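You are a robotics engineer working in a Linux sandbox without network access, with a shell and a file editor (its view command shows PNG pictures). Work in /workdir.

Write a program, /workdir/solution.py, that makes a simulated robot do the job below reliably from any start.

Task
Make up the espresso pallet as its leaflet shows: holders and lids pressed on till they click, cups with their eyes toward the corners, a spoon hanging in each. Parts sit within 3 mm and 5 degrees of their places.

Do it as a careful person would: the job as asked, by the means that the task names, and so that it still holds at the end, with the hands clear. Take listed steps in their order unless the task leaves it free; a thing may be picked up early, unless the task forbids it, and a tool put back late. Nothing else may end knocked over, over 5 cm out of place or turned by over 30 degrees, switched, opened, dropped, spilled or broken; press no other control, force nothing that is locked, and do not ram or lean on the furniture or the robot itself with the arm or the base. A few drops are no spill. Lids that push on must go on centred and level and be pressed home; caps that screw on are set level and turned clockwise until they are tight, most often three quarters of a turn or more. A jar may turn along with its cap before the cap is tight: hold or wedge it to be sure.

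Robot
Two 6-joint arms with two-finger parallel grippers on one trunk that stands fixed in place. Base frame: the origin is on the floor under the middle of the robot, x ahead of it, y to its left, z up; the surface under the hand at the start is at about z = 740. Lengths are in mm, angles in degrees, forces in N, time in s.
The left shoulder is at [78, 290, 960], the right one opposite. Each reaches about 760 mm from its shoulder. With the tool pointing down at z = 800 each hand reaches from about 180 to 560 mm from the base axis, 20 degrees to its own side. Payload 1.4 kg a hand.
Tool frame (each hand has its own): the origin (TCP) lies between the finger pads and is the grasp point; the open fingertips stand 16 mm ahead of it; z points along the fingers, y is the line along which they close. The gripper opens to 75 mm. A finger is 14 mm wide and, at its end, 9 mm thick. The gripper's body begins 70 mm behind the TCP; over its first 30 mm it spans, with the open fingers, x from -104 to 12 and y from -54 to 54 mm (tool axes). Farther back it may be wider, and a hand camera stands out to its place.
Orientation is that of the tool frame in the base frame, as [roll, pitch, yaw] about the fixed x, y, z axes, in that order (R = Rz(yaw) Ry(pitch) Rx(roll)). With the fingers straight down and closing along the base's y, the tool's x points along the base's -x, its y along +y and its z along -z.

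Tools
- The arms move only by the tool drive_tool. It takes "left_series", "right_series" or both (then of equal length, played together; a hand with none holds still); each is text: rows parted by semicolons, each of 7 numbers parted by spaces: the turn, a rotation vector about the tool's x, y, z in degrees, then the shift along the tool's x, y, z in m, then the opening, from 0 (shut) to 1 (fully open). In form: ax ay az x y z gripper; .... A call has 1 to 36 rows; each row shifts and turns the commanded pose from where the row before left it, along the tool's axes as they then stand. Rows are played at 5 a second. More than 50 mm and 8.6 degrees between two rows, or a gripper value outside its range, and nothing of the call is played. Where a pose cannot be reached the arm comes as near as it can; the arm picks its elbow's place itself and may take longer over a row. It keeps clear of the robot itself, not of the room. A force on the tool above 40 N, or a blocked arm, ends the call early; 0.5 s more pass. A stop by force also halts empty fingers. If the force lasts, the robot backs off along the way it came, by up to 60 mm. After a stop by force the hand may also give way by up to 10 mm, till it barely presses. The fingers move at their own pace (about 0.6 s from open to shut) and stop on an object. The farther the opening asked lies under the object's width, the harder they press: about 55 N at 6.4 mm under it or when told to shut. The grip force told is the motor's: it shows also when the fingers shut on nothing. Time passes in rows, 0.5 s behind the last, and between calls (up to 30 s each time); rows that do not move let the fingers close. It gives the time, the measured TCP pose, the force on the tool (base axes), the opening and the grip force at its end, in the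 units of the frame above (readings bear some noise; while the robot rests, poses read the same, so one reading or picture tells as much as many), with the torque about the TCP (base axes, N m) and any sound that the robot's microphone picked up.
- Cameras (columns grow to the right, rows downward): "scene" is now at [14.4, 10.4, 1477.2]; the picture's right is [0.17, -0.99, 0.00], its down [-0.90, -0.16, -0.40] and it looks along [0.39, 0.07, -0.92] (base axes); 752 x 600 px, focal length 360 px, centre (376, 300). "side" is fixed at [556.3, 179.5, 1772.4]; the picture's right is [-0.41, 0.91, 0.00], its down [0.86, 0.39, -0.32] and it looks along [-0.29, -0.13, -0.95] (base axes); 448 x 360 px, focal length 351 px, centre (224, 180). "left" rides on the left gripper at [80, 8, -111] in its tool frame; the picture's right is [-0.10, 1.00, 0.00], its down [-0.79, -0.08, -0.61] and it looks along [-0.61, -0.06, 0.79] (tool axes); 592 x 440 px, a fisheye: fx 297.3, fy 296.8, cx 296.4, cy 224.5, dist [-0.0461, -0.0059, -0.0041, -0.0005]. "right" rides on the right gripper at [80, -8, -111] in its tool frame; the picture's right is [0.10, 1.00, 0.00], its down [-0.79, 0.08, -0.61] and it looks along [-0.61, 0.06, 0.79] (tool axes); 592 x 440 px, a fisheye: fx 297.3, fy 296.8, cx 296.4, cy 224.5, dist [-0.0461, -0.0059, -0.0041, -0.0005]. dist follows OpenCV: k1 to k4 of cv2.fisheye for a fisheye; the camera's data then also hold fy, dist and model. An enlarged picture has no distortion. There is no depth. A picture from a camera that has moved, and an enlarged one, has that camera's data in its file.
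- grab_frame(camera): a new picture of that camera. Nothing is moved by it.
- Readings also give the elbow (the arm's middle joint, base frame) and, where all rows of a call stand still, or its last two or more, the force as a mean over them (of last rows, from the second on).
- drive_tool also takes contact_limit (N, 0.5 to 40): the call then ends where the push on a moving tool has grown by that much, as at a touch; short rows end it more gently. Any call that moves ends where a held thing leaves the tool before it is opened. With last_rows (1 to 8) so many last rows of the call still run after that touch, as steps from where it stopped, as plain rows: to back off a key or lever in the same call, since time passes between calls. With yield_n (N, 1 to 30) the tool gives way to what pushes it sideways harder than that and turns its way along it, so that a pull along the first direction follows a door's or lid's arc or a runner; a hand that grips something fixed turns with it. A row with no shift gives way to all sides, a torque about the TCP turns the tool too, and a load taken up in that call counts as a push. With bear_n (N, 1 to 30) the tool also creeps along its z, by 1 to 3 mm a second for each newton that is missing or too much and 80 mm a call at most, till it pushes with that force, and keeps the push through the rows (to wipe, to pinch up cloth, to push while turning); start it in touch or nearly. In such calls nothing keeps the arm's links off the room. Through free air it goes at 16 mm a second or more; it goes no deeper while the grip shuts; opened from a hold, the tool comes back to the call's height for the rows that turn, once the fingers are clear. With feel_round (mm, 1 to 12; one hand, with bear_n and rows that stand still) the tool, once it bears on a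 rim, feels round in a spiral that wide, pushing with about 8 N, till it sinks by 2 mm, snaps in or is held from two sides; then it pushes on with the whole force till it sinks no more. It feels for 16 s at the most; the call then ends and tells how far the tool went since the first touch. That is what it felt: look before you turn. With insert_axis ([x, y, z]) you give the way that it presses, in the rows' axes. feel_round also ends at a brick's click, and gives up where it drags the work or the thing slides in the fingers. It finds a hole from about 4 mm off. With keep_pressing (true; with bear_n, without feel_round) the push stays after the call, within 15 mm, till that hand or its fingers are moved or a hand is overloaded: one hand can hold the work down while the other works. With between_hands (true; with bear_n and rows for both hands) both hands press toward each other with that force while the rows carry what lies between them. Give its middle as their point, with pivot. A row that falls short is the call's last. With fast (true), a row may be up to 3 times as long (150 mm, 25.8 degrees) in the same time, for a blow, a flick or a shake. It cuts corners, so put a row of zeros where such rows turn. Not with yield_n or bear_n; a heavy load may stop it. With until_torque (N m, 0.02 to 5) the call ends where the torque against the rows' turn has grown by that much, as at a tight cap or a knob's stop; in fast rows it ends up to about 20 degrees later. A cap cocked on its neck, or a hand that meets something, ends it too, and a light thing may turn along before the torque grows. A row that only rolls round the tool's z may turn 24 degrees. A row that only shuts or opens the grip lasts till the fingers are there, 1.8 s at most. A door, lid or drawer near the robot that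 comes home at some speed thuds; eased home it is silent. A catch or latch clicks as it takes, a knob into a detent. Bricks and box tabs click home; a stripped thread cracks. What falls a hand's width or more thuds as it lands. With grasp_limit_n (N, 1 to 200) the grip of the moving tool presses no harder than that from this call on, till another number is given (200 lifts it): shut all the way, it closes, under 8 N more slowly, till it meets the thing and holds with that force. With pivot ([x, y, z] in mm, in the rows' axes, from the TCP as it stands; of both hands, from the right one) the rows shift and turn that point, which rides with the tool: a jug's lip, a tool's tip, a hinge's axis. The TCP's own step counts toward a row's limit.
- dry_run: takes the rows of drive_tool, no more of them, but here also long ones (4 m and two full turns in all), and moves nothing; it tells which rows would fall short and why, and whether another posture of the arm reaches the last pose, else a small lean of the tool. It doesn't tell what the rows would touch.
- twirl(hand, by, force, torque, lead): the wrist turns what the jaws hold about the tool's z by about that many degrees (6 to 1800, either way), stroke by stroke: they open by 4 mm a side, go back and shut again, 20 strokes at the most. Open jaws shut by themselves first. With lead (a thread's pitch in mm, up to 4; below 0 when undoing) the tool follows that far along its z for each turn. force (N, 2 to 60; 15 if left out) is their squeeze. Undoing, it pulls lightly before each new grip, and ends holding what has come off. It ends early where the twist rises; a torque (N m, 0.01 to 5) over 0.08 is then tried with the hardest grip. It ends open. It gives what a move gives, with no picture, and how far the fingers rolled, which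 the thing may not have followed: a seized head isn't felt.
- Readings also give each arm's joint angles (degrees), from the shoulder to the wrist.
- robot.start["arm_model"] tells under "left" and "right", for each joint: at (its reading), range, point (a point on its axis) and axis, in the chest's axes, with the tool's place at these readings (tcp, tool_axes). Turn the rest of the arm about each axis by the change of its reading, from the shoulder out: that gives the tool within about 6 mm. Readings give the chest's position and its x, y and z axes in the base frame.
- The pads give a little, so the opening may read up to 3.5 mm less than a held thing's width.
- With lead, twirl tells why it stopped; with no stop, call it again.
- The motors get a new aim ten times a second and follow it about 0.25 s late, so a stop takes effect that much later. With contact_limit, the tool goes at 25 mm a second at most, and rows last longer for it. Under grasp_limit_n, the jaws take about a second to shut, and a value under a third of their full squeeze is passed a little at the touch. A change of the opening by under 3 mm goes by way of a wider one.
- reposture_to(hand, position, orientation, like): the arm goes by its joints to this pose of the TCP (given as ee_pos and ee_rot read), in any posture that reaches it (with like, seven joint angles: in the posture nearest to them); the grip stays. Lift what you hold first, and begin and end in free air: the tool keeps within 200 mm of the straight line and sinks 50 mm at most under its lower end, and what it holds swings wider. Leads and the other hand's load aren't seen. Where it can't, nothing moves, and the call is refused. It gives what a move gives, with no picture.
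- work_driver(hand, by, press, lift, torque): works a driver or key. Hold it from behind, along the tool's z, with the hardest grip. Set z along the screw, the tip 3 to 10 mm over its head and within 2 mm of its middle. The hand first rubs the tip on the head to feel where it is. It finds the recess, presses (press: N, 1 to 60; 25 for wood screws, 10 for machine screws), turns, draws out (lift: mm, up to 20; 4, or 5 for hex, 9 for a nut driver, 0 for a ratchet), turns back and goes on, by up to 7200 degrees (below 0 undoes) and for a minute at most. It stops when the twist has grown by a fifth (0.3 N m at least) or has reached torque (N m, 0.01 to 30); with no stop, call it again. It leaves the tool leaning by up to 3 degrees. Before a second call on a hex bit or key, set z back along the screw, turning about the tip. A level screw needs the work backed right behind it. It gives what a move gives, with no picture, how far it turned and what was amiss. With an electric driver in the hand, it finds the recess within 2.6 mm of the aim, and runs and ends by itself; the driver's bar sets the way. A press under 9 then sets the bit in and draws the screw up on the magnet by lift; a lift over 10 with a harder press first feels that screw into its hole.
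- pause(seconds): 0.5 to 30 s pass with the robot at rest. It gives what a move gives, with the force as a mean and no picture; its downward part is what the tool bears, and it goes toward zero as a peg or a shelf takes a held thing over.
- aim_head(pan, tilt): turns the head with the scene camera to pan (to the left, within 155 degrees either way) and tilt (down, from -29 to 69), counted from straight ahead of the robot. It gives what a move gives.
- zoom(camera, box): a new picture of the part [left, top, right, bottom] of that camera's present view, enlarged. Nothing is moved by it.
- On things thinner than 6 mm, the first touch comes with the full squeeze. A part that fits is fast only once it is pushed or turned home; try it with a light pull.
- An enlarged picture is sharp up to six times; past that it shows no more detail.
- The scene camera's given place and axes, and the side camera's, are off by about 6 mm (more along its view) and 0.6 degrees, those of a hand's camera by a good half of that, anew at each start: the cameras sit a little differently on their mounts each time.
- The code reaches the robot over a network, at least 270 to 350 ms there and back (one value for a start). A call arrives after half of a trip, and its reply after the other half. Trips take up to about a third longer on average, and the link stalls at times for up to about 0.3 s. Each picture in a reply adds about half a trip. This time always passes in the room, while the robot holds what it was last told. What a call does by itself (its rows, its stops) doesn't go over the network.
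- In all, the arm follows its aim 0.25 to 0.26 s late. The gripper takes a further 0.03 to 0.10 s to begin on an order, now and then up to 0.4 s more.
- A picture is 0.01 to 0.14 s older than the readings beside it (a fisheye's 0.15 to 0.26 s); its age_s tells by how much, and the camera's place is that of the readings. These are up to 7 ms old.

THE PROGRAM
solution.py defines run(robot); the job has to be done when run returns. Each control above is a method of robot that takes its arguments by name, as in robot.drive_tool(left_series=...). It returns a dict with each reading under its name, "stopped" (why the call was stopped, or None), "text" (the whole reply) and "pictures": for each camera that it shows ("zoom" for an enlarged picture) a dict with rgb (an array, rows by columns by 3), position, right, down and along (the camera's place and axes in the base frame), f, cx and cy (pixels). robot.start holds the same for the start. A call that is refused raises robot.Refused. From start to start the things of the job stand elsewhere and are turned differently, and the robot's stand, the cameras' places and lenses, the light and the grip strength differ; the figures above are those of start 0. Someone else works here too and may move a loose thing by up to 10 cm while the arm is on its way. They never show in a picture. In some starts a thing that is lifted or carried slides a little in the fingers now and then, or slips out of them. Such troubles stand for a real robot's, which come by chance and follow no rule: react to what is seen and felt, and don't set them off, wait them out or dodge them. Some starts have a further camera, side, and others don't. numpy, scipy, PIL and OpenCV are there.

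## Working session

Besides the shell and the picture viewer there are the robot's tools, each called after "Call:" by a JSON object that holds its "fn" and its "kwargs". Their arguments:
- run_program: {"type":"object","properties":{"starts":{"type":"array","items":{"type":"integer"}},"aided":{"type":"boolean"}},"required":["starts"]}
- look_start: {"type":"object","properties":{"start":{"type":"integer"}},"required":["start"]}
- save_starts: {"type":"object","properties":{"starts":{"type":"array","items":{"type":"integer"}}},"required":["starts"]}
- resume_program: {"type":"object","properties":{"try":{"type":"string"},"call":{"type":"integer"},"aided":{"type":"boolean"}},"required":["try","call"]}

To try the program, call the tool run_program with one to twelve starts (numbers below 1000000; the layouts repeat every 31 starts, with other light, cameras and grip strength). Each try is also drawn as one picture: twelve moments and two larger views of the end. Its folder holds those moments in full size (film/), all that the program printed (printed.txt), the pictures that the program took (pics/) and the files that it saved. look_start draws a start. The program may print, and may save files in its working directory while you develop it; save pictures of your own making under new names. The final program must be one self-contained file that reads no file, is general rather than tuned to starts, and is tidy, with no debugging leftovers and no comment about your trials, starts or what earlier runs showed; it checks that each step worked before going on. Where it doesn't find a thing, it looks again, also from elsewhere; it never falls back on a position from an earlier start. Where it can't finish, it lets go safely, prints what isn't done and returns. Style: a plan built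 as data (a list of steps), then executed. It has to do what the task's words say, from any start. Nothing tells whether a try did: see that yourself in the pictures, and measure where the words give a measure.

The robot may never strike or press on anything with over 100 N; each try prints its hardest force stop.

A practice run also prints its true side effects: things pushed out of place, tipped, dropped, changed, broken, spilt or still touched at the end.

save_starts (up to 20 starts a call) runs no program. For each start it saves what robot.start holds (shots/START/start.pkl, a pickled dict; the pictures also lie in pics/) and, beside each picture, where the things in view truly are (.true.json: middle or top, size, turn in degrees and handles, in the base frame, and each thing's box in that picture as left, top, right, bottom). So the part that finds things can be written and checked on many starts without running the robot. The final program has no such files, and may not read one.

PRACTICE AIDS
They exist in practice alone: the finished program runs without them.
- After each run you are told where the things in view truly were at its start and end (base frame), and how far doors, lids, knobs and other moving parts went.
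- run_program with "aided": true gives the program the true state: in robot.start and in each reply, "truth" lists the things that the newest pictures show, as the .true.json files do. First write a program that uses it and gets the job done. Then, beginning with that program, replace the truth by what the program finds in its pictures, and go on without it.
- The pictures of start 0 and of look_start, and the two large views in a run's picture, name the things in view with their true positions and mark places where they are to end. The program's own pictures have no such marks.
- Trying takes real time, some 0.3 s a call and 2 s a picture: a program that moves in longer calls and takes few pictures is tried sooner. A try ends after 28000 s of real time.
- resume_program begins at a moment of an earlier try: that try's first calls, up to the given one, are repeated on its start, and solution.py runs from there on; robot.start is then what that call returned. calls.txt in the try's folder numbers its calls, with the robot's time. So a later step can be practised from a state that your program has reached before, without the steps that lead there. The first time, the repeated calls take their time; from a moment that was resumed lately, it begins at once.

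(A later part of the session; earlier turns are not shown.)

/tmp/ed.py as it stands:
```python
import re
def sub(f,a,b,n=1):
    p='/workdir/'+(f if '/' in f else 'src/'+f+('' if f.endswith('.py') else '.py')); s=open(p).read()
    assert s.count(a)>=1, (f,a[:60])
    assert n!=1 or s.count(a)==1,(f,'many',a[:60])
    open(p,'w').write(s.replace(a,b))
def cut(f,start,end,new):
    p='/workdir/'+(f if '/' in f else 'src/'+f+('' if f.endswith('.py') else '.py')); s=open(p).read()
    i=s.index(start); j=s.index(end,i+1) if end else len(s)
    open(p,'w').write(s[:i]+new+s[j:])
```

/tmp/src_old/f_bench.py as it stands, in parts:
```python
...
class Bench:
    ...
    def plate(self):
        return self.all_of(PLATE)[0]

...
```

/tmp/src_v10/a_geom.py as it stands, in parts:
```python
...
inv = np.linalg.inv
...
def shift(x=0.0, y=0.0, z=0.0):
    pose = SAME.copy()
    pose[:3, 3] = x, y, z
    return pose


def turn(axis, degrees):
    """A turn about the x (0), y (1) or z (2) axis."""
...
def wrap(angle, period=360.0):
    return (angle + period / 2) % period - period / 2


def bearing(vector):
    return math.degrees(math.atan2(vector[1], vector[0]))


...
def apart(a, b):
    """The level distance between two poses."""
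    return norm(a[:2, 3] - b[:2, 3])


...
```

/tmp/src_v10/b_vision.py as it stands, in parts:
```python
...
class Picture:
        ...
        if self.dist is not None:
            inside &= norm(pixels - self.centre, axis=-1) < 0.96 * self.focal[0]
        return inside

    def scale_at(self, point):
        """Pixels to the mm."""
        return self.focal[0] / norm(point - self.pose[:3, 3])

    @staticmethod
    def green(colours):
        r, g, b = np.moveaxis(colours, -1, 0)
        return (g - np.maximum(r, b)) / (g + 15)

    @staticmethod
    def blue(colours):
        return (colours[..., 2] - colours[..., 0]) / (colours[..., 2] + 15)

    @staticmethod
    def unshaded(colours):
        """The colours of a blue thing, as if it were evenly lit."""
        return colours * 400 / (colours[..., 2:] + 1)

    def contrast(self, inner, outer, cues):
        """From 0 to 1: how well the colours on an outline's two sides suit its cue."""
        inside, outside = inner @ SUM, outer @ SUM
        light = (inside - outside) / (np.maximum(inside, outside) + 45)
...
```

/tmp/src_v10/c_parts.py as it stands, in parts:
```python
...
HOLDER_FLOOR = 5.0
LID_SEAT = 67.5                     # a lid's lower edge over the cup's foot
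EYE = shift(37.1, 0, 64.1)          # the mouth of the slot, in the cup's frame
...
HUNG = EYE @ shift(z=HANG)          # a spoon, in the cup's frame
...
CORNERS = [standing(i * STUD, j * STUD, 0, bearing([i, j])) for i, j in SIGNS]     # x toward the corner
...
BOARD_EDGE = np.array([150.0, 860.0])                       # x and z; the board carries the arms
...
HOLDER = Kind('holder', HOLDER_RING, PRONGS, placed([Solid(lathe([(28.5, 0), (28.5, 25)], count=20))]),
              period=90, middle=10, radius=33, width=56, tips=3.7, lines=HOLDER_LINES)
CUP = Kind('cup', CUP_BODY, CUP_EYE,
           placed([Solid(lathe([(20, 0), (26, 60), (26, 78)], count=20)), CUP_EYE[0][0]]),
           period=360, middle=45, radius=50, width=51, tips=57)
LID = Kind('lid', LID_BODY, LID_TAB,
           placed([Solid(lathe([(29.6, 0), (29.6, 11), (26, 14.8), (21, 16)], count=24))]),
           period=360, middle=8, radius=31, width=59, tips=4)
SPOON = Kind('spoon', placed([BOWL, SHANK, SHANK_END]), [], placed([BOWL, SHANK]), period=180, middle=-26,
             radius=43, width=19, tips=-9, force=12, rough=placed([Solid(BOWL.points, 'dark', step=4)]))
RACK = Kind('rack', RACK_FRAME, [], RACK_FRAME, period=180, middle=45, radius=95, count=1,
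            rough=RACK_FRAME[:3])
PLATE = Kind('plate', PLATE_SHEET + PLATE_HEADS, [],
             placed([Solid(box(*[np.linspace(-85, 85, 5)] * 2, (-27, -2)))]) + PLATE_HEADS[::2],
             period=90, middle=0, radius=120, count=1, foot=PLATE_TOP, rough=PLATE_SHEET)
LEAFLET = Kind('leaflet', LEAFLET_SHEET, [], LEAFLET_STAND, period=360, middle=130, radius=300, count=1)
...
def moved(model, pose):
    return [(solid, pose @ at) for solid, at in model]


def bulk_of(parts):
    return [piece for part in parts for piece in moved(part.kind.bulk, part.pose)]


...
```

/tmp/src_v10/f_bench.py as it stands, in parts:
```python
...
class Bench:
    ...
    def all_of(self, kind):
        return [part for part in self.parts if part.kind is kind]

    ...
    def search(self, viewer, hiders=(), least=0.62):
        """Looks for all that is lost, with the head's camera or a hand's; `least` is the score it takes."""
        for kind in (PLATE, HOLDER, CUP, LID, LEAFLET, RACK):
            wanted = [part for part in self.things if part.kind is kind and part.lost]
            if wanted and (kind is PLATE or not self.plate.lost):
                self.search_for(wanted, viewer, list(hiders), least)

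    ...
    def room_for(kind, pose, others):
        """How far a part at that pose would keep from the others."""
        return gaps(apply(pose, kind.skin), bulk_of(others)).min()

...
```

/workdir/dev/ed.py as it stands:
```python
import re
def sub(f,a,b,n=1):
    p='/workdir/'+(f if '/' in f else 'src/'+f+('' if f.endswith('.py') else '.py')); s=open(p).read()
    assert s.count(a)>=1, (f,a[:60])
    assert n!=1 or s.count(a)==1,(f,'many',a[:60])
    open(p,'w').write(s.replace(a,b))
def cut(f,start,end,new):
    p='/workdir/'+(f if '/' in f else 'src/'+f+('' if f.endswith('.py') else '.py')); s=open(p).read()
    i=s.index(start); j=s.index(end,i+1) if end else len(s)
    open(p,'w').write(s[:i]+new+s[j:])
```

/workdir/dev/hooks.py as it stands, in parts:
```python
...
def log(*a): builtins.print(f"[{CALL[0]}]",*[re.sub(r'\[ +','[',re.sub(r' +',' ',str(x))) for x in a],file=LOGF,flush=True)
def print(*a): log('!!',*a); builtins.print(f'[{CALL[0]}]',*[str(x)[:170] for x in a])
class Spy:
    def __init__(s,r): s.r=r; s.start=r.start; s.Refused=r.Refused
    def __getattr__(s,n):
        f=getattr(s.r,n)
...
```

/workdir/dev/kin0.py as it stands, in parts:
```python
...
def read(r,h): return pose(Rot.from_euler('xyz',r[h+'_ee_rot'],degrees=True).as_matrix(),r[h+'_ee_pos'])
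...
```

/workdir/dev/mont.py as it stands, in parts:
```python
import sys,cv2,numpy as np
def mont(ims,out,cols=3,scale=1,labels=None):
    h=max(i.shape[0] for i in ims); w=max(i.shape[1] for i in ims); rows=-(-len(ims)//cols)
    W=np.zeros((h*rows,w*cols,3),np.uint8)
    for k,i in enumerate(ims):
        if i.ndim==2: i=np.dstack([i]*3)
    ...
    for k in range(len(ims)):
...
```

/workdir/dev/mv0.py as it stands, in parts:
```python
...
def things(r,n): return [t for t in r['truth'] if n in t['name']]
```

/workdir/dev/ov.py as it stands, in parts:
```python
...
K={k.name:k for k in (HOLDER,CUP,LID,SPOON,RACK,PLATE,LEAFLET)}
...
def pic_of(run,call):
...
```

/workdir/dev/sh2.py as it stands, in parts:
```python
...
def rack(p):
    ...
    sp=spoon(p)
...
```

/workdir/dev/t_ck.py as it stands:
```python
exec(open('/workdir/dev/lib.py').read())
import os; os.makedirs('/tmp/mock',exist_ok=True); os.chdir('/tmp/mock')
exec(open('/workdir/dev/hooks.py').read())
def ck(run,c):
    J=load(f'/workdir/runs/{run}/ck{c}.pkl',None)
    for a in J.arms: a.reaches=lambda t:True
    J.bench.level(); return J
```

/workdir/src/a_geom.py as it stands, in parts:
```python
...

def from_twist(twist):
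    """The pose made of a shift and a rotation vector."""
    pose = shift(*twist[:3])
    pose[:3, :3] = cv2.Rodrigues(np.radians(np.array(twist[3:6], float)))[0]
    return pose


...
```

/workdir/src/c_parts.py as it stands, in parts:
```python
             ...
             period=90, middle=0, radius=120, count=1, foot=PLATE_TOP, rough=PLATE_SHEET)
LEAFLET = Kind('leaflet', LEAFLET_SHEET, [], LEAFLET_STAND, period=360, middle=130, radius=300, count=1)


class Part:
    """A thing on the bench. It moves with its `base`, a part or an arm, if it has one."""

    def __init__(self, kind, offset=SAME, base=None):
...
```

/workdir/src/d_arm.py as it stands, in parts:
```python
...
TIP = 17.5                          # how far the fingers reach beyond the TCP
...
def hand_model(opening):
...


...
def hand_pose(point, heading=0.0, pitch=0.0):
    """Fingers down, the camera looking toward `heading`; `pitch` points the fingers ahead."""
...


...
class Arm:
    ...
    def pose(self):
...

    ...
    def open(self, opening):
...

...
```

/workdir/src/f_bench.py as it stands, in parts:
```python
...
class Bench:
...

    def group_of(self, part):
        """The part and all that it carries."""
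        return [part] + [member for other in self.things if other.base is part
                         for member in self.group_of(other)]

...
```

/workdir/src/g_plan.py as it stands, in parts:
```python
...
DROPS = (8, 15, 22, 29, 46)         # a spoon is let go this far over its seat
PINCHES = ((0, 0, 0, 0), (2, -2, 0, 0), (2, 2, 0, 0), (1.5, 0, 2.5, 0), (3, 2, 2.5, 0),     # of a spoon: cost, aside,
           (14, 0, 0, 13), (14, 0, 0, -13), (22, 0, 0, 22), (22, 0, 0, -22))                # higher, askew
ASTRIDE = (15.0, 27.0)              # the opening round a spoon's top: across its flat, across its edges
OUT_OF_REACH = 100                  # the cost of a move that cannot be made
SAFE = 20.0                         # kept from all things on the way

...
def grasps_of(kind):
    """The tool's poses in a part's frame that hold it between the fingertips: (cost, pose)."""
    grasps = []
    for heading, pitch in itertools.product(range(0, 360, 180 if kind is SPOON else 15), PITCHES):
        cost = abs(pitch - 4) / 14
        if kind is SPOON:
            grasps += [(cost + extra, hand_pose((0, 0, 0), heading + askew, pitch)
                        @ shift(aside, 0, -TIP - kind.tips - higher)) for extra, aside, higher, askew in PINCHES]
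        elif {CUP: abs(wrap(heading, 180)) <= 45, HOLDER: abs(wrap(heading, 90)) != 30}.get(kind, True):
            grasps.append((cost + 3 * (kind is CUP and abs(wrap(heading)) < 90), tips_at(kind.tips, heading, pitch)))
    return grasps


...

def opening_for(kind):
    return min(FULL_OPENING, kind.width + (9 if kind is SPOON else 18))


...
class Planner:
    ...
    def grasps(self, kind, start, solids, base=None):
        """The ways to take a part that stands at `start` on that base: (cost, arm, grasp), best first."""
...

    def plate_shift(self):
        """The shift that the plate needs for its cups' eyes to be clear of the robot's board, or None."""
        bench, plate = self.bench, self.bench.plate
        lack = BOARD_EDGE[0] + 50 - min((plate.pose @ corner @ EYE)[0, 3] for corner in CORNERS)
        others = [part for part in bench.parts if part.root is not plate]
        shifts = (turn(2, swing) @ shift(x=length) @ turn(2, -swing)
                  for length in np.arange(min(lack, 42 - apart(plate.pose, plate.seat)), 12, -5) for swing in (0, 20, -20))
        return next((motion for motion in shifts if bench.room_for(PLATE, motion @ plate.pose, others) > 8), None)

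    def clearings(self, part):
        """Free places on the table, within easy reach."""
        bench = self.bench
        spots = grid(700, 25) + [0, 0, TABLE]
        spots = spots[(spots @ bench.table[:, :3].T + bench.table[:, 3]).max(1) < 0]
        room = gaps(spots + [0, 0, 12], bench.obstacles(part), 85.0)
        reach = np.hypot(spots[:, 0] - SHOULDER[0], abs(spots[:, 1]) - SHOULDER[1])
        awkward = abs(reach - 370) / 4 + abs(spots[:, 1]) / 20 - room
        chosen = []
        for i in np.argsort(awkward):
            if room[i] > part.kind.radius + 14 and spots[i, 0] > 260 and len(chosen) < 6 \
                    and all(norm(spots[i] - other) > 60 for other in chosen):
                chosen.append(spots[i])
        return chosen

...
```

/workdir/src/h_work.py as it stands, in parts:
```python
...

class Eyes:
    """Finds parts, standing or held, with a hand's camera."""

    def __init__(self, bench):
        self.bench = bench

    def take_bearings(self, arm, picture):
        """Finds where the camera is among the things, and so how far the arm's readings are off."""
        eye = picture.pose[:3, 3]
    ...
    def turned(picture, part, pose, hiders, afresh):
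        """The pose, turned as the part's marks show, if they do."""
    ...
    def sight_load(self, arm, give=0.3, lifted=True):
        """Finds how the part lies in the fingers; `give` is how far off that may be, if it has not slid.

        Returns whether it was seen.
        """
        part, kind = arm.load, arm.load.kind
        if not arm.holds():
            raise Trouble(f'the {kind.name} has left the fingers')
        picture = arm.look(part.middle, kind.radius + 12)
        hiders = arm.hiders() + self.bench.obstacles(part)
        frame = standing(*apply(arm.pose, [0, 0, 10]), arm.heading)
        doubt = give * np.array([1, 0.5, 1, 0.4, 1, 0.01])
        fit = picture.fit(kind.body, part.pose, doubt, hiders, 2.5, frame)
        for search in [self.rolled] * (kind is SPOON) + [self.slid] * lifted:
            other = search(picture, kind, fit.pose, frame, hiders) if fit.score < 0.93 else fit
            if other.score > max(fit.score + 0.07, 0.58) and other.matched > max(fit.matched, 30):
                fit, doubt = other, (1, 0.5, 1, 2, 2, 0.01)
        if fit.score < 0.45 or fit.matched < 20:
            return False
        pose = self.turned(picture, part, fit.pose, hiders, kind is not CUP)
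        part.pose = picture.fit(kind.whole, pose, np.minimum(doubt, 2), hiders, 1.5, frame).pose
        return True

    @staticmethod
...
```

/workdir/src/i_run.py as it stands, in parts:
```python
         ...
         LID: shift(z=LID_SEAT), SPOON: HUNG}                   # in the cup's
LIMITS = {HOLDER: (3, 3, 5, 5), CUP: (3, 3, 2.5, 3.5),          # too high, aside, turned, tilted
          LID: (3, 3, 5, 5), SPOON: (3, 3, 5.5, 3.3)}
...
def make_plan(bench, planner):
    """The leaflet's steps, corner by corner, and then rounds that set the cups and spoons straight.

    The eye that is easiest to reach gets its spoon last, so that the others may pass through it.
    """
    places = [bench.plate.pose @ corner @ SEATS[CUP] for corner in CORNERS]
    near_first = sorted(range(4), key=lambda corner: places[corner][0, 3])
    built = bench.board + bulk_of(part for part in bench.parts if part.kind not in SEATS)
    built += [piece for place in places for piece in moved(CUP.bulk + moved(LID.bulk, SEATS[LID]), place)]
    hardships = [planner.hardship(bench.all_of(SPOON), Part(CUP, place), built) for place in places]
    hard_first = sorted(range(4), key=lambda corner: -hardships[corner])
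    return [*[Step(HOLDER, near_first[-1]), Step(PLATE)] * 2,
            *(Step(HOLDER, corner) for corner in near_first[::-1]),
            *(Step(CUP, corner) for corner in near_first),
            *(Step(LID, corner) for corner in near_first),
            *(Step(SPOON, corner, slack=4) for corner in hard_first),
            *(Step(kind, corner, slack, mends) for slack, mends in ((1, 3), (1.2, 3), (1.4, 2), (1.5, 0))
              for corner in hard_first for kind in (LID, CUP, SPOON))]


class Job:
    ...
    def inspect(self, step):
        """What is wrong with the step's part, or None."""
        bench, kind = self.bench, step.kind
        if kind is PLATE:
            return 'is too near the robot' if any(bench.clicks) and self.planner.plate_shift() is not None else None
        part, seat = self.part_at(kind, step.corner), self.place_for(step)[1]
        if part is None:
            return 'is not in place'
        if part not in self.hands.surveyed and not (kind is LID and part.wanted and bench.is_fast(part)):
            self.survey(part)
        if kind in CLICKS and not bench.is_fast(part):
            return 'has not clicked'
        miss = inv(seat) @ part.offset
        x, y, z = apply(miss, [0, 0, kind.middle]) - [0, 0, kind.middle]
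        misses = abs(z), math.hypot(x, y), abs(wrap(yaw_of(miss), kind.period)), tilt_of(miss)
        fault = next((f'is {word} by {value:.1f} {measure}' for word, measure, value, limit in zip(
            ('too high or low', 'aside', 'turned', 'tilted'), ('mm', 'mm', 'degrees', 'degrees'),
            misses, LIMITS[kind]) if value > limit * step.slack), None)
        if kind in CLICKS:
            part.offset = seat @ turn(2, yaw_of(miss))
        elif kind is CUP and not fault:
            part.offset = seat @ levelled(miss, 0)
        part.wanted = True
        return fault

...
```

```bash
cd /workdir; cp -r src /tmp/src_v11; cat > /tmp/e1.py <<'EOF'
exec(open('/workdir/dev/ed.py').read())
cut('g_plan','PINCHES = ','ASTRIDE =',"""PINCHES = ((0, 0, 0), (2, -2, 0), (2, 2, 0), (1.5, 0, 2.5), (3, 2, 2.5))    # of a spoon: cost, aside, higher
""")
sub('g_plan',"""            grasps += [(cost + extra, hand_pose((0, 0, 0), heading + askew, pitch)
                        @ shift(aside, 0, -TIP - kind.tips - higher)) for extra, aside, higher, askew in PINCHES]""",
"""            grasps += [(cost + extra, hand_pose((0, 0, 0), heading, pitch) @ shift(aside, 0, -TIP - kind.tips - higher))
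                       for extra, aside, higher in PINCHES]""")
cut('i_run','SEATS = ','LIMITS =','')
sub('c_parts',"""count=1)


class Part:""","""count=1)
SEATS = {HOLDER: turn(2, 45), CUP: shift(z=HOLDER_FLOOR),       # in a corner's frame
         LID: shift(z=LID_SEAT), SPOON: HUNG}                   # in the cup's


class Part:""")
sub('f_bench',"""    def group_of(self, part):""","""    def once_built(self, pose, *kinds):
        \"\"\"The obstacles when the plate, at that pose, carries its cups, and these carry parts of those kinds.\"\"\"
        cup = CUP.bulk + [piece for kind in kinds for piece in moved(kind.bulk, SEATS[kind])]
        pallet = PLATE.bulk + [piece for corner in CORNERS for piece in moved(cup, corner @ SEATS[CUP])]
        return self.board + bulk_of(self.all_of(RACK) + self.all_of(LEAFLET)) + moved(pallet, pose)

    def group_of(self, part):""")
cut('i_run',"    built = bench.board +","    hardships =","    built = bench.once_built(bench.plate.pose, LID)\n")
EOF
python3 /tmp/e1.py; ls runs/02[2-5]*/ -d; for d in runs/02[45]*; do echo $d $(grep -m2 'checkpoint 1 \|checkpoint 3 ' $d/log.txt | cut -c1-40); done; cat dev/lib.py; cat dev/t_plan.py
```

```text
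runs/022_start41/
runs/022_start42/
runs/022_start65/
runs/022_start67/
runs/023_start66/
runs/023_start93/
runs/023_start96/
runs/023_start98/
runs/024_start12/
runs/024_start13/
runs/024_start14/
runs/024_start15/
runs/025_start16/
runs/025_start17/
runs/025_start18/
runs/025_start44/
runs/024_start12 [76] #### checkpoint 1 the plate [76] #### checkpoint 3 the plate
runs/024_start13 [80] #### checkpoint 1 the plate [80] #### checkpoint 3 the plate
runs/024_start14 [80] #### checkpoint 1 the plate [80] #### checkpoint 3 the plate
runs/024_start15 [89] #### checkpoint 1 the plate [89] #### checkpoint 3 the plate
runs/025_start16 [82] #### checkpoint 1 the plate [82] #### checkpoint 3 the plate
runs/025_start17 [82] #### checkpoint 1 the plate [82] #### checkpoint 3 the plate
runs/025_start18 [77] #### checkpoint 1 the plate [77] #### checkpoint 3 the plate
runs/025_start44 [81] #### checkpoint 1 the plate [81] #### checkpoint 3 the plate
import sys,pickle,glob,json,time; sys.path.insert(0,'/workdir/dev')
from mont import mont
for _f in sorted(glob.glob('/workdir/src/[a-z]_*.py')): exec(compile(open(_f).read(),_f,'exec'))
np.set_printoptions(precision=2,suppress=True,linewidth=170)
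def draw(P,model,pose,hiders=(),up=1,im=None,col=(255,0,0),rad=14):
    if im is None: im=cv2.resize(P.image.clip(0,255).astype(np.uint8),None,fx=up,fy=up,interpolation=cv2.INTER_CUBIC)
    pts=P.outline(model,pose,hiders)[0]
    for q in P.project(apply(pose,pts)): cv2.circle(im,tuple(int(round(((v+.5)*up-.5)*16)) for v in q),rad,col,-1,cv2.LINE_AA,4)
    return im
def crop(P,im,X,size,up=1,out=440,flip=True):
    c=(P.project(np.array(X,float))+.5)*up; w=size*P.scale_at(np.array(X,float))*up/2
    M=np.array([[out/2/w,0,out/2-c[0]*out/2/w],[0,out/2/w,out/2-c[1]*out/2/w]]); im=cv2.warpAffine(im,M,(out,out),flags=cv2.INTER_LINEAR)
    return im[::-1,::-1] if flip else im
class Fake:
    def __init__(s,n): s.start=pickle.load(open(f'/workdir/shots/{n}/start.pkl','rb'))
def truth(n):
    seen={}
    for f in glob.glob(f'/workdir/shots/{n}/pics/*.true.json'):
        for t in json.load(open(f))['things']: seen[(t['name'],tuple(t['centre']))]=t
    return list(seen.values())
def loadpic(f):
    p=json.load(open(f.replace('.png','.json'))); p['rgb']=cv2.imread(f)[...,::-1].copy(); return Picture(p)
class Mosaic:
    def __init__(s,n):
        s.start=pickle.load(open(f'/workdir/shots/{n}/start.pkl','rb')); s.S=json.load(open(f'/workdir/mosaic/{n}.json')); s.M=cv2.imread(f'/workdir/mosaic/{n}.jpg')[...,::-1].copy(); s.im=cv2.imread(f'/workdir/mosaic/{n}_scene.png')[...,::-1].copy(); s.calls=0
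    def grab_frame(s,camera): s.calls+=1; return {'pictures':{'scene':dict(s.S,rgb=s.im)}}
    def zoom(s,camera,box):
        s.calls+=1; l,t,r,b=box; k=min(752/(r-l),600/(b-t)); cx=376+k*(s.S['cx']-(l+r)/2); cy=300+k*(s.S['cy']-(t+b)/2); q=k/6
        A=np.array([[q,0,cx-.5-q*(6*s.S['cx']-.5)],[0,q,cy-.5-q*(6*s.S['cy']-.5)]])
        M=s.M if q>0.7 else cv2.GaussianBlur(s.M,(0,0),0.35/q)
        return {'pictures':{'zoom':dict(s.S,f=s.S['f']*k,cx=cx,cy=cy,rgb=cv2.warpAffine(M,A,(752,600)))}}
exec(open('/workdir/dev/lib.py').read())
def hp(g): return f"{wrap(heading_of(g)):.0f}/{math.degrees(-math.asin(g[2,0])):.0f}"
def az(p,v): return bearing(apply(inv(p.pose if p.kind is CUP else p.base.pose),apply(v,CAMERA_AT))-[37,0,0])
for n in map(int,sys.argv[1:]):
    F=Mosaic(n); J=Job(F); B=J.bench; Pn=J.planner; L=pickle.load(open(f'/workdir/mosaic/{n}.pkl','rb'))
    t=[t for t in truth(n) if 'plate' in t['name']][0]['centre']; d=shift(*(np.array(t[:2])-L[0][1][:2,3]))
    for nm,p in L:
        if nm!='spoon': next(q for q in B.things if q.lost and q.kind.name==nm).rest(d@p,None)
    B.learn_table(); B.plate.seat=B.plate.pose
    for a in J.arms: a.read=hand_pose((260,470*a.side,1000),20*a.side); a.reaches=lambda t:True
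    t0=time.process_time(); plan=make_plan(B,Pn); out=f'{n}'; last=None
    for k,st in enumerate([s for i,s in enumerate(plan) if i<20 or s.kind is not LID][:28]):
        kind=st.kind
        if kind is PLATE:
            mo=Pn.plate_shift()
            if mo is not None:
                m=Pn.best_shove([p for p in B.parts if p.base is B.plate],mo); out+=f' SLIDE {mo[:2,3].round()} {m and (m.arm.name,hp(m.grasp),round(m.cost))}'; B.plate.pose=mo@B.plate.pose
            continue
        if kind is not last and k<21: out+=f' {time.process_time()-t0:.0f}s\n  {kind.name if k<20 else "check"}:'; t0=time.process_time(); last=kind
        if k>=20:
            p=J.part_at(kind,st.corner)
            if p is None: out+=' MISSING'; continue
            if kind is CUP: m=Pn.best_shove([J.part_at(LID,st.corner)],SAME); out+=f' [tw {m and round(m.cost)}'
            else:
                m=Pn.next_move([p],*J.place_for(st)); out+=f' re {m.arm.name[0]}{hp(inv(p.base.pose)@m.tools()[1])}/{m.drop}({m.cost:.0f})' if m else ' re NONE'
                for ax in (0,1):
                    m=Pn.best_straddle(p,ax); out+=f' S{m.arm.name[0]}{hp(m.grasp)}({m.cost:.0f})' if m else ' SNONE'
                out+=' az '+','.join(f'{a.name[0]}{az(p,v):.0f}/{hp(v).split("/")[1]}' for a,v in itertools.islice(Pn.lookouts(J.arms,p),2))+']'
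            continue
        for _ in range(3):
            if J.part_at(kind,st.corner): J.part_at(kind,st.corner).wanted=True; out+=';'; break
            base,off=J.place_for(st); m=J.choose(Pn.next_move,[p for p in B.all_of(kind) if not p.wanted],base,off)
            if not m: out+=' NONE'; break
            a=m.arm; out+=f' {a.name[0]}{hp(m.grasp)}'+(f'/{m.drop}' if m.drop>2 else '')+(f'H{wrap(heading_of(m.tools()[1])-yaw_of(m.base.pose)):.0f}{m.base.kind.name[0]}' if kind is SPOON else '')+f'({m.cost:.0f})'
            try:
                a.opening=a.width=opening_for(kind); T=raised(m.part.pose@m.grasp,HOVER); v=next(Pn.lookouts([a],m.part,heading_of(T)),None)
                if v is None: out+='!V'
                else: Pn.way(a,v[1]); a.read=v[1]
                Pn.way(a,T); a.read=raised(m.part.pose@m.grasp,LIFTS[kind]); m.part.rest(raised(m.part.pose,LIFTS[kind]),a); a.load=m.part; a.opening=a.width=kind.width
                T=raised(m.goal,LIFTS[kind])@m.grasp; Pn.way(a,T); a.read=T; J.hands.check_room(m)
            except Trouble as e: out+='!'+str(e)[:12]
            a.load=None; m.part.rest(m.goal,m.base)
            if m.base and next(Pn.lookouts(J.arms,m.part),None) is None: out+='!v'
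    print(out,f'{time.process_time()-t0:.0f}s',flush=True)
```

```bash
cd /workdir; export OMP_NUM_THREADS=1 OPENBLAS_NUM_THREADS=1; cat > dev/t_bar.py <<'EOF'
exec(open('/workdir/dev/t_ck.py').read())
import builtins; P=builtins.print
for d in sorted(glob.glob('/workdir/runs/02[2-5]_*')):
    if not os.path.exists(d+'/log.txt'): continue
    m=re.search(r'\[(\d+)\] #### checkpoint 3 ',open(d+'/log.txt').read())
    if not m: continue
    try: J=ck(os.path.basename(d),int(m[1]))
    except Exception as e: P(d,e); continue
    B=J.bench; Pn=J.planner; t0=time.process_time()
    def costs(pose):
        so=B.once_built(pose,LID,SPOON); r=[]
        for s in B.all_of(SPOON):
            g=Pn.grasps(SPOON,s.pose,so,s.base); r.append(round(g[0][0]) if g else None)
        return r
    c=costs(B.plate.pose)
    P(os.path.basename(d),B.plate.pose[:2,3].round(),B.things[-5].pose[:2,3].round(),c,f'{time.process_time()-t0:.1f}s')
    if None in c or max(c)>12:
        for way in (90,120,150,180,-150,-120,-90):
            P('   ',way,[max(x or 99 for x in costs(turn(2,way)@shift(x=l)@turn(2,-way)@B.plate.pose)) for l in (10,18,26,34,42)],round(B.room_for(PLATE,turn(2,way)@shift(x=36)@turn(2,-way)@B.plate.pose,[p for p in B.parts if p.root is not B.plate])))
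EOF
timeout 500 python3 dev/t_bar.py
```

```text
022_start41 [375.  49.] [ 617. -129.] [5, 6, 6, 6] 0.3s
022_start42 [420.  82.] [ 583. -146.] [5, 5, 5, 5] 0.3s
022_start65 [304. 101.] [517. -98.] [3, 4, 4, 5] 0.5s
022_start67 [442.  -4.] [ 452. -284.] [2, 3, 3, 3] 0.8s
023_start66 [422. 153.] [623. -64.] [5, 6, 6, 6] 0.3s
023_start93 [259.  46.] [ 486. -128.] [2, 3, 3, 3] 0.7s
023_start96 [316. 113.] [531. -83.] [3, 4, 4, 5] 0.5s
023_start98 [440.  10.] [ 451. -271.] [2, 3, 3, 3] 0.8s
024_start12 [392.  83.] [ 546. -146.] [4, 4, 4, 4] 0.4s
024_start13 [389.  98.] [598. -50.] [5, 5, 6, None] 0.4s
    90 [99, 99, 9, 6, 6] 0
    120 [99, 99, 9, 6, 6] 10
    150 [99, 99, 99, 8, 6] 22
    180 [99, 99, 99, 8, 6] 30
    -150 [99, 99, 99, 8, 8] 30
    -120 [99, 99, 99, 99, 99] 30
    -90 [99, 99, 99, 99, 99] 30
024_start14 [472.  69.] [ 633. -161.] [5, 5, 5, 5] 0.2s
024_start15 [408. 117.] [599. -86.] [5, 5, 5, 5] 0.3s
025_start16 [398.  52.] [ 569. -132.] [4, 4, 4, 5] 0.4s
025_start17 [368.  69.] [ 536. -161.] [3, 3, 3, 3] 0.3s
025_start18 [370.  81.] [ 581. -110.] [4, 4, 5, 5] 0.4s
025_start44 [384.  78.] [593. -74.] [5, 5, 6, None] 0.4s
    90 [99, 99, 6, 6, 6] -1
    120 [99, 99, 10, 6, 6] 9
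    150 [99, 99, 99, 10, 6] 21
    180 [99, 99, 99, 10, 6] 30
    -150 [99, 99, 99, 11, 10] 30
    -120 [99, 99, 99, 99, 99] 30
    -90 [99, 99, 99, 99, 99] 30
```

```bash
cd /workdir; cat > /tmp/e2.py <<'EOF'
exec(open('/workdir/dev/ed.py').read())
cut('g_plan','    def plate_shift(self):','    def clearings',"""    def bars_rack(self, pose):
        \"\"\"Whether the finished pallet, at that pose, would be in the hands' way to a spoon in the rack.\"\"\"
        solids = self.bench.once_built(pose, LID, SPOON)
        return not all(any(cost < 8 for cost, _, _ in self.grasps(SPOON, spoon.pose, solids))
                       for spoon in self.bench.all_of(SPOON))

    def plate_shift(self):
        \"\"\"The shift that the plate needs, away from the robot's board or out of the way to the rack, or None.\"\"\"
        bench, plate = self.bench, self.bench.plate
        most = MOST_SHIFT - apart(plate.pose, plate.seat)
        others = [part for part in bench.parts if part.root is not plate]
        shifts = ()
        if lack_of_room(plate.pose) > 12:
            shifts = (toward(way, length) for length in np.arange(min(lack_of_room(plate.pose), most), 12, -5)
                      for way in (0, 20, -20))
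        elif self.bars_rack(plate.pose):
            shifts = (toward(way, length + 5) for length in np.arange(8, most - 4, 4) for way in range(90, 271, 30)
                      if lack_of_room(toward(way, length) @ plate.pose) < 5
                      and not self.bars_rack(toward(way, length) @ plate.pose))
        return next((motion for motion in shifts if bench.room_for(PLATE, motion @ plate.pose, others) > 8), None)

""")
sub('g_plan',"""def opening_for(kind):""","""def lack_of_room(plate):
    \"\"\"How much too near the robot's board the cups' eyes would be, on a plate at that pose.\"\"\"
    return BOARD_EDGE[0] + 50 - min((plate @ corner @ EYE)[0, 3] for corner in CORNERS)


def opening_for(kind):""")
sub('g_plan',"SAFE = 20.0 ","MOST_SHIFT = 42.0                   # of the plate, from where it stood\nSAFE = 20.0 ")
sub('a_geom',"""def from_twist(twist):""","""def toward(way, length):
    \"\"\"A level shift along that bearing.\"\"\"
    return shift(*turn(2, way)[:3, 0] * length)


def from_twist(twist):""")
sub('i_run',"'is too near the robot'","'is in the way'")
# twist of a held spoon
sub('h_work',"""        if fit.score < 0.45 or fit.matched < 20:
            return False
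        pose = self.turned(picture, part, fit.pose, hiders, kind is not CUP)
""","""        if fit.score < 0.45 or fit.matched < 20:
            return False
        if kind is SPOON and arm.width < TWISTED:
            fit = self.twisted(picture, arm, fit.pose, hiders)
        pose = self.turned(picture, part, fit.pose, hiders, kind is not CUP)
""")
sub('h_work',"""    @staticmethod
    def slid(""","""    @staticmethod
    def twisted(picture, arm, pose, hiders):
        \"\"\"The best fit of a spoon that has turned about its own length between the pads.\"\"\"
        square = pose @ turn(2, wrap(bearing((inv(pose) @ arm.pose)[:3, 1]) - 90, 180))
        fits = {angle: picture.fit(SPOON.body, square @ turn(2, angle), (0.5, 0.5, 0.5, 1, 1, 1), hiders, 1.5, pose)
                for angle in range(-20, 21, 4)}
        return fits[max(fits, key=lambda angle: fits[angle].score - abs(angle) / 300)]

    @staticmethod
    def slid(""")
sub('h_work',"""class Eyes:""","""TWISTED = 18.0                      # fingers that are nearer than this may hold a spoon askew


class Eyes:""")
EOF
python3 /tmp/e2.py; cat dev/t_twist2.py; cat dev/t_w.py; grep -n "def fit(" -A48 src/b_vision.py; grep -n "def locate" -A16 src/b_vision.py;  grep -n "class Fit" -A16 src/b_vision.py
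```

```text
exec(open('/workdir/dev/ov.py').read())
TW=range(-24,25,4)
for run in sys.argv[1:]:
    n=0;head=''
    for l in open(f'/workdir/runs/{run}/log.txt'):
        if '====' in l: n=0; head=' '.join(re.findall(r' (h\S+ p\S+) ',l))
        if 'sight_load spoon' not in l: continue
        n+=1
        if n not in (2,3,4): continue
        c=int(l[1:l.index(']')])
        try: P,s=pic_of(run,c)
        except KeyError: continue
        pose=s[7]
        H=moved(hand_model(s[4]),s[3])+[q for nm,p in s[8] if nm!='leaflet' and not(nm=='spoon' and apart(p,pose)<12) for q in moved(K[nm].bulk,p)]
        fits=[P.fit(SPOON.body,pose@turn(2,t),(.5,.5,.5,1,1,1),H,1.5,pose) for t in TW]
        sc=np.array([f.score for f in fits]); i=np.argmax(sc-abs(np.array(TW))/300)
        free=P.fit(SPOON.body,fits[i].pose,(.5,.5,.5,1,1,6),H,1.,pose)
        print(run[:3],run[9:],c,n,f'{head:10s} w{s[4]} new {TW[i]:3d} free {wrap(yaw_of(inv(pose)@free.pose),180):5.1f} sp{free.spread[5]:.1f} {free.score:.2f}',' '.join(f'{x*100:.0f}' for x in sc))
import re,sys,glob
for f in sorted(sum([glob.glob(f'/workdir/runs/{r}_start*/log.txt') for r in sys.argv[1:]],[])):
    run=f.split('/')[-2]; T={int(l.split()[0]):float(l.split()[1]) for l in open(f.replace('log.txt','calls.txt')) if l.split() and l.split()[0].isdigit()}
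    cur=None
    def flush():
        if cur and cur['w']: print(run[:3],run[9:],cur['c'],cur['h'],' '.join(cur['w']),cur['x'])
    for l in open(f):
        m=re.match(r'\[(\d+)\] (.*)',l)
        if not m: continue
        c,t=int(m[1]),m[2]
        if '====' in t:
            flush(); cur=None
            m=re.search(r'move (\w+) spoon \[(.*?)\] (h\S+ p\S+) .* (H\S+) base (\w+) drop (\d+) cost (\S+)',t)
            if m: cur=dict(c=c,h=f"{m[1][0]} {'R' if float(m[2].split()[0])>470 and float(m[2].split()[1])<20 else 'C'} {m[3]:10s} {m[4]:5s} c{m[7]:5s}|",w=[],x='',t0=None,last=None,smax=0)
        elif cur:
            m=re.search(r"grasp_limit_n': 12.* w (\S+)",t)
            if m: cur['t0']=T.get(c,0); cur['w'].append(m[1]); cur['last']=m[1]
            m=re.search(r'sight_load spoon \w* ?w(\S+) .* (\d\.\d\d)/\d+ *$',t)
            if m and cur['t0'] and m[1]!=cur['last']: cur['w'].append(f"{m[1]}@{T.get(c,0)-cur['t0']:.0f}"); cur['last']=m[1]
            if m: cur['sc']=m[2]
            m=re.match(r'strays (\S+)',t)
            if m and m[1]!='EXC': cur['smax']=max(cur['smax'],float(m[1]))
            if t.startswith('seat spoon') and cur['t0']: cur['x']+=f" [{t.split()[2]} {t.split()[3]} {T.get(c,0)-cur['t0']:.0f}s sc{cur.get('sc')} s{cur['smax']}]"
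            if '!!' in t: cur['x']+=' !!'+t[-70:-35]
    flush()
274:    def fit(self, model, guess, doubt, hiders=(), reach=4.0, frame=None):
275-        """The pose near `guess` at which the model's outline lies on the picture's edges.
276-
277-        `doubt` gives the guess's uncertainty along and about the axes of `frame`.
278-        """
279-        frame = shift(*guess[:3, 3]) if frame is None else frame
280-        twist, prior = np.zeros(6), np.diag(1 / np.square(np.array(doubt, float)))
281-        scale, local = self.scale_at(frame[:3, 3]), inv(frame) @ guess
282-
283-        def pose_at(t):
284-            return frame @ from_twist(t) @ local
285-
286-        last = max(2.5, 0.9 * scale)
287-        for width in np.geomspace(max(reach * scale, last), last, 4):
288-            pose = pose_at(twist)
289-            points, along, insides, cues = self.outline(model, pose, hiders)
290-            if len(points) < 12:
291-                return Fit(guess)
292-            pixels, normals = self.normals(pose, points, along, insides)
293-            gaps, clear = self.edges(pixels, normals, cues, width)
294-            slopes = np.stack([np.sum((self.project(apply(pose_at(twist + d), points)) - pixels)
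295-                                      * normals, 1) / 0.01 for d in np.eye(6) * 0.01], 1)
296-            step = np.zeros(6)
297-            for soft in np.geomspace(width, width / 3.5, 6):
298-                weights = clear * (clear > 0.15) / (1 + ((gaps - slopes @ step) / soft) ** 2) ** 2
299-                weight = slopes.T * weights @ slopes / (2 * soft) ** 2
300-                pull = slopes.T * weights @ gaps / (2 * soft) ** 2
301-                step = np.linalg.solve(weight + prior, pull - prior @ twist)
302-            twist = twist + step
303-        good = (clear > 0.15) & (abs(gaps - slopes @ step) < last / 2)
304-        return Fit(pose_at(twist), good.mean(), good.sum(), np.sqrt(np.diag(inv(weight + prior))))
305-
306-
88:class Fit:
89-    """A pose found in a picture. `score` is the share of the outline in view that matched."""
90-    pose: np.ndarray
91-    score: float = 0.0
92-    matched: int = 0
93-    spread: np.ndarray = field(default_factory=lambda: np.full(6, np.inf))
94-
95-    def confirms(self, expected):
96-        """Whether the thing is there; a long outline just where it was expected may match less well."""
97-        least = 0.36 if self.matched > 90 and apart(self.pose, expected) < 7 else 0.5
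98-        return self.score > least and self.matched >= 16
99-
100-
101-class Picture:
102-    """A picture with its lens; `pose` is where the camera is taken to be."""
103-
104-    def __init__(self, data):
```

```bash
cd /workdir; export OMP_NUM_THREADS=1; python3 dev/t_w.py 024 025 2>&1 | cut -c1-220 | head -70
```

```text
024 12 456 r R h0 p16     H180  c6.3  | 18.3  [True n24 45s sc0.91 s1.0]
024 12 515 l C h0 p16     H-0   c12.4 | 18.0  [True n26 48s sc0.96 s0.8]
024 12 582 l R h0 p53     H180  c9.9  | 18.1  [True n26 57s sc0.88 s0.6]
024 12 651 r R h0 p16     H-180 c6.4  | 17.9  [True n25 48s sc0.90 s1.0]
024 12 715 l C h0 p-0     H180  c7.8  | 18.0 17.9@6  [True n25 64s sc0.94 s0.8]
024 12 785 r R h0 p24     H-180 c6.5  | 18.0  [True n24 46s sc0.95 s0.8]
024 13 458 r R h0 p31     H-180 c7.3  | 18.0  [True n26 49s sc0.96 s1.1]
024 13 525 l C h0 p16     H-0   c12.1 | 17.9  [True n26 52s sc0.96 s1.3]
024 13 589 r R h0 p38     H-180 c7.5  | 17.7  [True n24 48s sc0.98 s0.9]
024 13 648 l C h0 p8      H0    c8.7  | 17.9  [True n24 46s sc0.96 s0.7]
024 13 708 l R h0 p49     H180  c9.1  | 18.3  [True n24 53s sc0.91 s0.8]
024 13 768 l C h0 p8      H-180 c6.1  | 18.0  [True n25 58s sc0.91 s1.3]
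024 13 874 l C h0 p8      H180  c7.6  | 18.1  [True n24 51s sc0.80 s1.6]
024 13 963 l C h0 p8      H-180 c7.5  | 18.3 18.2@6  [True n24 53s sc0.90 s0.5]
024 13 1041 l C h0 p8      H180  c6.6  | 18.7 18.3@6  [True n24 53s sc0.87 s1.3]
024 13 1103 l C h0 p8      H-180 c6.8  | 18.0  [True n24 51s sc0.95 s0.9]
024 13 1180 l C h0 p8      H180  c7.8  | 18.5 18.4@6  [True n25 54s sc0.88 s0.6]
024 13 1272 l C h0 p8      H-180 c7.8  | 18.6  !!le with the spoon at corner 4: the 
024 13 1306 l C h0 p8      H-180 c9.6  | 18.0 17.7@6  [True n25 54s sc0.89 s0.6]
024 14 621 r R h0 p45     H0    c44.1 | 18.2  [True n25 42s sc0.96 s1.3]
024 14 692 l C h0 p38     H0    c82.0 | 18.1 17.7@15  [True n30 52s sc0.90 s4.0]
024 14 758 r R h0 p31     H180  c7.4  | 18.1  [True n26 47s sc0.97 s1.4]
024 14 826 l C h0 p8      H180  c8.0  | 17.6  [True n24 59s sc0.88 s1.5]
024 14 894 r R h0 p45     H-0   c44.5 | 18.4 18.3@4  [True n28 45s sc0.95 s1.6]
024 14 961 r R h0 p38     H180  c7.5  | 18.3  [True n25 52s sc0.94 s1.5]
024 15 473 r R h0 p31     H180  c7.1  | 18.0  [True n25 50s sc0.93 s2.3]
024 15 535 l C h0 p16     H0    c12.6 | 17.8  [True n27 49s sc0.97 s0.5]
024 15 599 l R h0 p49     H180  c9.4  | 18.0  [True n25 58s sc0.97 s1.8]
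024 15 670 r R h0 p31     H180  c7.3  | 17.9  [True n26 58s sc0.95 s1.0]
024 15 745 l C h0 p-0     H-180 c7.9  | 18.6  !!le with the spoon at corner 1: the 
024 15 780 l C h-180 p-0  H-180 c9.8  | 18.2  [True n25 47s sc0.96 s0.8]
024 15 847 r R h0 p38     H-180 c7.4  | 18.2  [True n25 51s sc0.96 s1.8]
025 16 456 r R h0 p24     H180  c6.6  | 18.1  [True n24 45s sc0.94 s0.8]
025 16 516 l C h0 p24     H0    c21.6 | 18.2  [True n24 48s sc0.93 s1.0]
025 16 578 r R h0 p24     H180  c6.8  | 18.0  [True n24 49s sc0.96 s1.0]
025 16 647 l C h-180 p-0  H180  c9.0  | 18.1  [True n27 46s sc0.90 s1.3]
025 16 709 l R h0 p53     H-180 c9.9  | 18.1  [True n26 53s sc0.93 s1.4]
025 16 772 r R h0 p31     H180  c6.9  | 18.2  [True n26 47s sc0.93 s0.8]
025 17 545 r R h0 p16     H-180 c6.0  | 18.2  [True n25 54s sc0.94 s0.9]
025 17 614 l C h0 p-0     H180  c8.7  | 18.0 17.6@24  [EXC n17 56s sc0.83 s6.2] !! held thing left the tool; the comm
025 17 695 r R h-13 p24   H167  c22.9 | 17.4  [True n26 56s sc0.90 s0.9]
025 17 771 l R h0 p53     H180  c10.7 | 18.3  [True n25 52s sc0.96 s1.0]
025 17 840 r R h0 p16     H-180 c6.1  | 18.3  [True n25 57s sc0.95 s0.8] !!!! Trouble with the cup at cor !!!! Trouble with the cup at cor !!!! Trouble with the cup at cor !!!! Trouble with the cup at cor !!!! Stopped: t
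025 18 464 r R h0 p24     H-180 c6.6  | 18.0  [True n25 48s sc0.91 s1.1]
025 18 526 l C h-180 p8   H0    c13.1 | 18.2 18.1@22  [True n26 52s sc0.96 s1.4]
025 18 596 r R h0 p31     H180  c6.9  | 17.9  [True n25 54s sc0.96 s0.9]
025 18 669 l C h0 p8      H0    c8.9  | 17.8  [True n25 43s sc0.97 s0.7]
025 18 733 l R h0 p49     H180  c9.6  | 18.3  [True n24 48s sc0.95 s0.9]
025 18 796 r R h0 p38     H180  c7.7  | 18.0  [True n25 48s sc0.96 s1.1]
025 44 469 r R h0 p31     H-180 c7.4  | 18.2 18.5@17  [True n27 58s sc0.94 s0.8]
025 44 537 l C h-180 p-0  H0    c10.2 | 18.3  [True n26 50s sc0.99 s0.7]
025 44 600 r R h0 p38     H-180 c7.5  | 18.3  [True n25 48s sc0.98 s0.6]
025 44 661 l C h0 p16     H-0   c14.7 | 18.1 18.2@6  [True n26 48s sc0.96 s1.0]
025 44 727 l R h0 p49     H180  c9.1  | 18.0  [True n27 66s sc0.85 s1.4]
025 44 799 r R h13 p45    H-167 c22.3 | 14.5  !! held thing left the tool; the comm
025 44 830 l R h-13 p49   H167  c24.5 | 17.9 17.0@6  !! held thing left the tool; the comm
```

```bash
cd /workdir; export OMP_NUM_THREADS=1 OPENBLAS_NUM_THREADS=1; cat > dev/t_twist3.py <<'EOF'
exec(open('/workdir/dev/ov.py').read())
class A: pass
for run in sys.argv[1:]:
    n=0;head='';out=''
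    for l in open(f'/workdir/runs/{run}/log.txt'):
        if '====' in l:
            if out: print(run[:3],run[9:],f'{head:10s}',out,flush=True)
            n=0; head=' '.join(re.findall(r' (h\S+ p\S+) ',l)); out=''
        if 'sight_load spoon' not in l: continue
        n+=1
        if n>5: continue
        c=int(l[1:l.index(']')])
        try: P,s=pic_of(run,c)
        except KeyError: continue
        if s[4]>=18.0: continue
        pose=s[7]; a=A(); a.pose=s[3]
        H=moved(hand_model(s[4]),s[3])+[q for nm,p in s[8] if nm!='leaflet' and not(nm=='spoon' and apart(p,pose)<12) for q in moved(K[nm].bulk,p)]
        f=Eyes.twisted(P,a,pose,H); f0=P.fit(SPOON.body,pose,(.5,.5,.5,1,1,1),H,1.5,pose)
        tw=lambda p: -wrap(bearing((inv(p) @ a.pose)[:3, 1]) - 90, 180)
        out+=f' | {c} w{s[4]} was {tw(pose):.0f} {f0.score:.2f} now {tw(f.pose):.0f} {f.score:.2f}'
EOF
(timeout 550 python3 dev/t_twist3.py 024_start12 024_start13 024_start14 024_start15 023_start98 023_start66 > /tmp/a.txt 2>&1 & timeout 550 python3 dev/t_twist3.py 025_start16 025_start17 025_start18 025_start44 023_start93 023_start96 > /tmp/b.txt 2>&1; wait); cat /tmp/a.txt /tmp/b.txt
```

```text
024 12 h0 p16      | 671 w17.9 was 0 0.81 now 8 0.89 | 674 w17.9 was 0 0.94 now 0 0.93 | 678 w17.9 was 0 0.95 now 0 0.95 | 683 w17.9 was 0 0.91 now 0 0.90
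024 12 h0 p-0      | 735 w17.9 was 1 0.94 now -0 0.94 | 740 w17.9 was 1 0.95 now -0 0.97 | 745 w17.9 was 1 0.96 now -0 0.95 | 749 w17.9 was 1 0.98 now -0 0.97
024 13 h0 p16      | 542 w17.9 was -0 0.95 now 4 0.97 | 545 w17.9 was -0 0.95 now 0 0.95 | 550 w17.9 was -0 0.98 now -0 0.98 | 555 w17.9 was -0 0.95 now -0 0.95
024 13 h0 p38      | 605 w17.7 was -0 0.90 now 8 0.92 | 608 w17.7 was -0 0.94 now -0 0.94 | 612 w17.7 was -0 0.94 now 0 0.94 | 617 w17.7 was -0 0.97 now -0 0.96
024 13 h0 p8       | 664 w17.9 was -0 0.98 now 0 0.98 | 667 w17.9 was -0 0.91 now 4 0.95 | 671 w17.9 was -0 0.97 now -0 0.96 | 676 w17.9 was -0 0.96 now 0 0.96
024 13 h0 p8       | 1330 w17.7 was 0 0.95 now 4 0.96 | 1335 w17.7 was 0 0.89 now -0 0.89 | 1340 w17.7 was 0 0.90 now 4 0.95
024 14 h0 p38      | 715 w17.7 was 0 0.91 now -12 0.96 | 720 w17.7 was 0 0.90 now -12 0.95
024 14 h0 p8       | 844 w17.6 was -0 0.97 now -8 1.00 | 847 w17.6 was -0 0.94 now -8 0.96 | 851 w17.6 was -0 0.94 now -8 0.96 | 855 w17.6 was -0 0.93 now -8 0.96 | 859 w17.6 was -0 0.86 now 0 0.85
024 15 h0 p16      | 553 w17.8 was 0 0.99 now 0 0.99 | 556 w17.8 was 0 0.96 now 0 0.96 | 560 w17.8 was 0 0.98 now -0 0.98 | 564 w17.8 was 0 0.97 now -0 0.97
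024 15 h0 p31      | 691 w17.9 was -0 0.81 now 0 0.83 | 694 w17.9 was -0 0.92 now -4 0.94 | 698 w17.9 was -0 0.97 now -0 0.97 | 703 w17.9 was -0 0.94 now -4 0.97 | 707 w17.9 was -0 0.94 now -4 0.96
023 98 h0 p8       | 838 w17.9 was 0 0.85 now -0 0.86 | 842 w17.9 was 0 0.96 now -0 0.96 | 846 w17.9 was 0 0.91 now -4 0.93
023 98 h0 p8       | 1061 w17.1 was 0 0.82 now -16 0.92 | 1065 w17.1 was 0 0.69 now -12 0.79
023 66 h0 p8       | 601 w17.7 was -0 0.94 now 4 0.96 | 605 w17.7 was -0 0.97 now 0 0.97 | 610 w17.7 was -0 0.97 now 4 0.99 | 614 w17.7 was -0 0.96 now 0 0.96
025 17 h0 p-0      | 639 w17.6 was -0 0.87 now 16 0.96 | 644 w17.6 was -0 0.86 now 12 0.94 | 648 w17.6 was -0 0.83 now 12 0.94
025 17 h-13 p24    | 721 w17.4 was 13 0.85 now 8 0.88 | 724 w17.4 was 13 0.96 now 8 0.95 | 730 w17.4 was 13 0.95 now 4 0.93 | 734 w17.4 was 13 0.96 now 16 0.97 | 738 w17.4 was 13 0.91 now 8 0.91
025 18 h0 p31      | 618 w17.9 was 0 0.84 now -0 0.84 | 621 w17.9 was 0 0.96 now -0 0.96 | 625 w17.9 was 0 0.97 now -0 0.97 | 629 w17.9 was 0 0.95 now -0 0.95 | 633 w17.9 was 0 0.95 now -4 0.97
025 18 h0 p8       | 687 w17.8 was -0 0.95 now 4 0.98 | 690 w17.8 was -0 0.98 now -0 0.98 | 694 w17.8 was -0 0.97 now -0 0.97 | 699 w17.8 was -0 0.97 now -0 0.97
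025 44 h13 p45     | 818 w14.5 was -13 0.64 now 4 0.67
025 44 h-13 p49    | 842 w17.9 was 13 0.80 now 4 0.82 | 845 w17.0 was 13 0.26 now 8 0.28
023 96 h0 p8       | 969 w17.9 was -0 1.00 now 0 1.00 | 972 w17.9 was -0 0.96 now 0 0.95 | 976 w17.9 was -0 0.97 now 0 0.97 | 981 w17.9 was -0 0.97 now 0 0.97
023 96 h0 p-8      | 1031 w17.9 was 0 1.00 now 0 1.00 | 1034 w17.9 was 0 0.99 now -0 0.99 | 1038 w17.9 was 0 0.95 now 0 0.96 | 1043 w17.9 was 0 0.92 now 0 0.91
023 96 h0 p8       | 1094 w17.8 was -0 0.97 now -4 1.00 | 1097 w17.8 was -0 0.96 now -0 0.97 | 1102 w17.8 was -0 0.96 now -0 0.97 | 1106 w17.8 was -0 0.87 now 0 0.92 | 1110 w17.8 was -0 0.89 now 4 0.94
023 96 h0 p-0      | 1204 w17.8 was 0 1.00 now 0 1.00 | 1207 w17.8 was 0 0.98 now 0 0.98 | 1211 w17.8 was 0 0.99 now 0 0.98 | 1215 w17.8 was 0 0.99 now 0 0.99
023 96 h0 p16      | 1282 w17.9 was -0 0.97 now 4 0.97 | 1285 w17.9 was -0 0.98 now -0 0.98 | 1290 w17.9 was -0 0.94 now -0 0.95 | 1294 w17.9 was -0 0.97 now -0 0.97 | 1298 w17.9 was -0 0.90 now 0 0.92
023 96 h0 p-0      | 1507 w17.6 was -0 1.00 now 0 1.00 | 1510 w17.6 was -0 0.98 now -0 0.98 | 1514 w17.6 was -0 0.98 now -0 0.98 | 1518 w17.6 was -0 0.98 now -0 0.98
```

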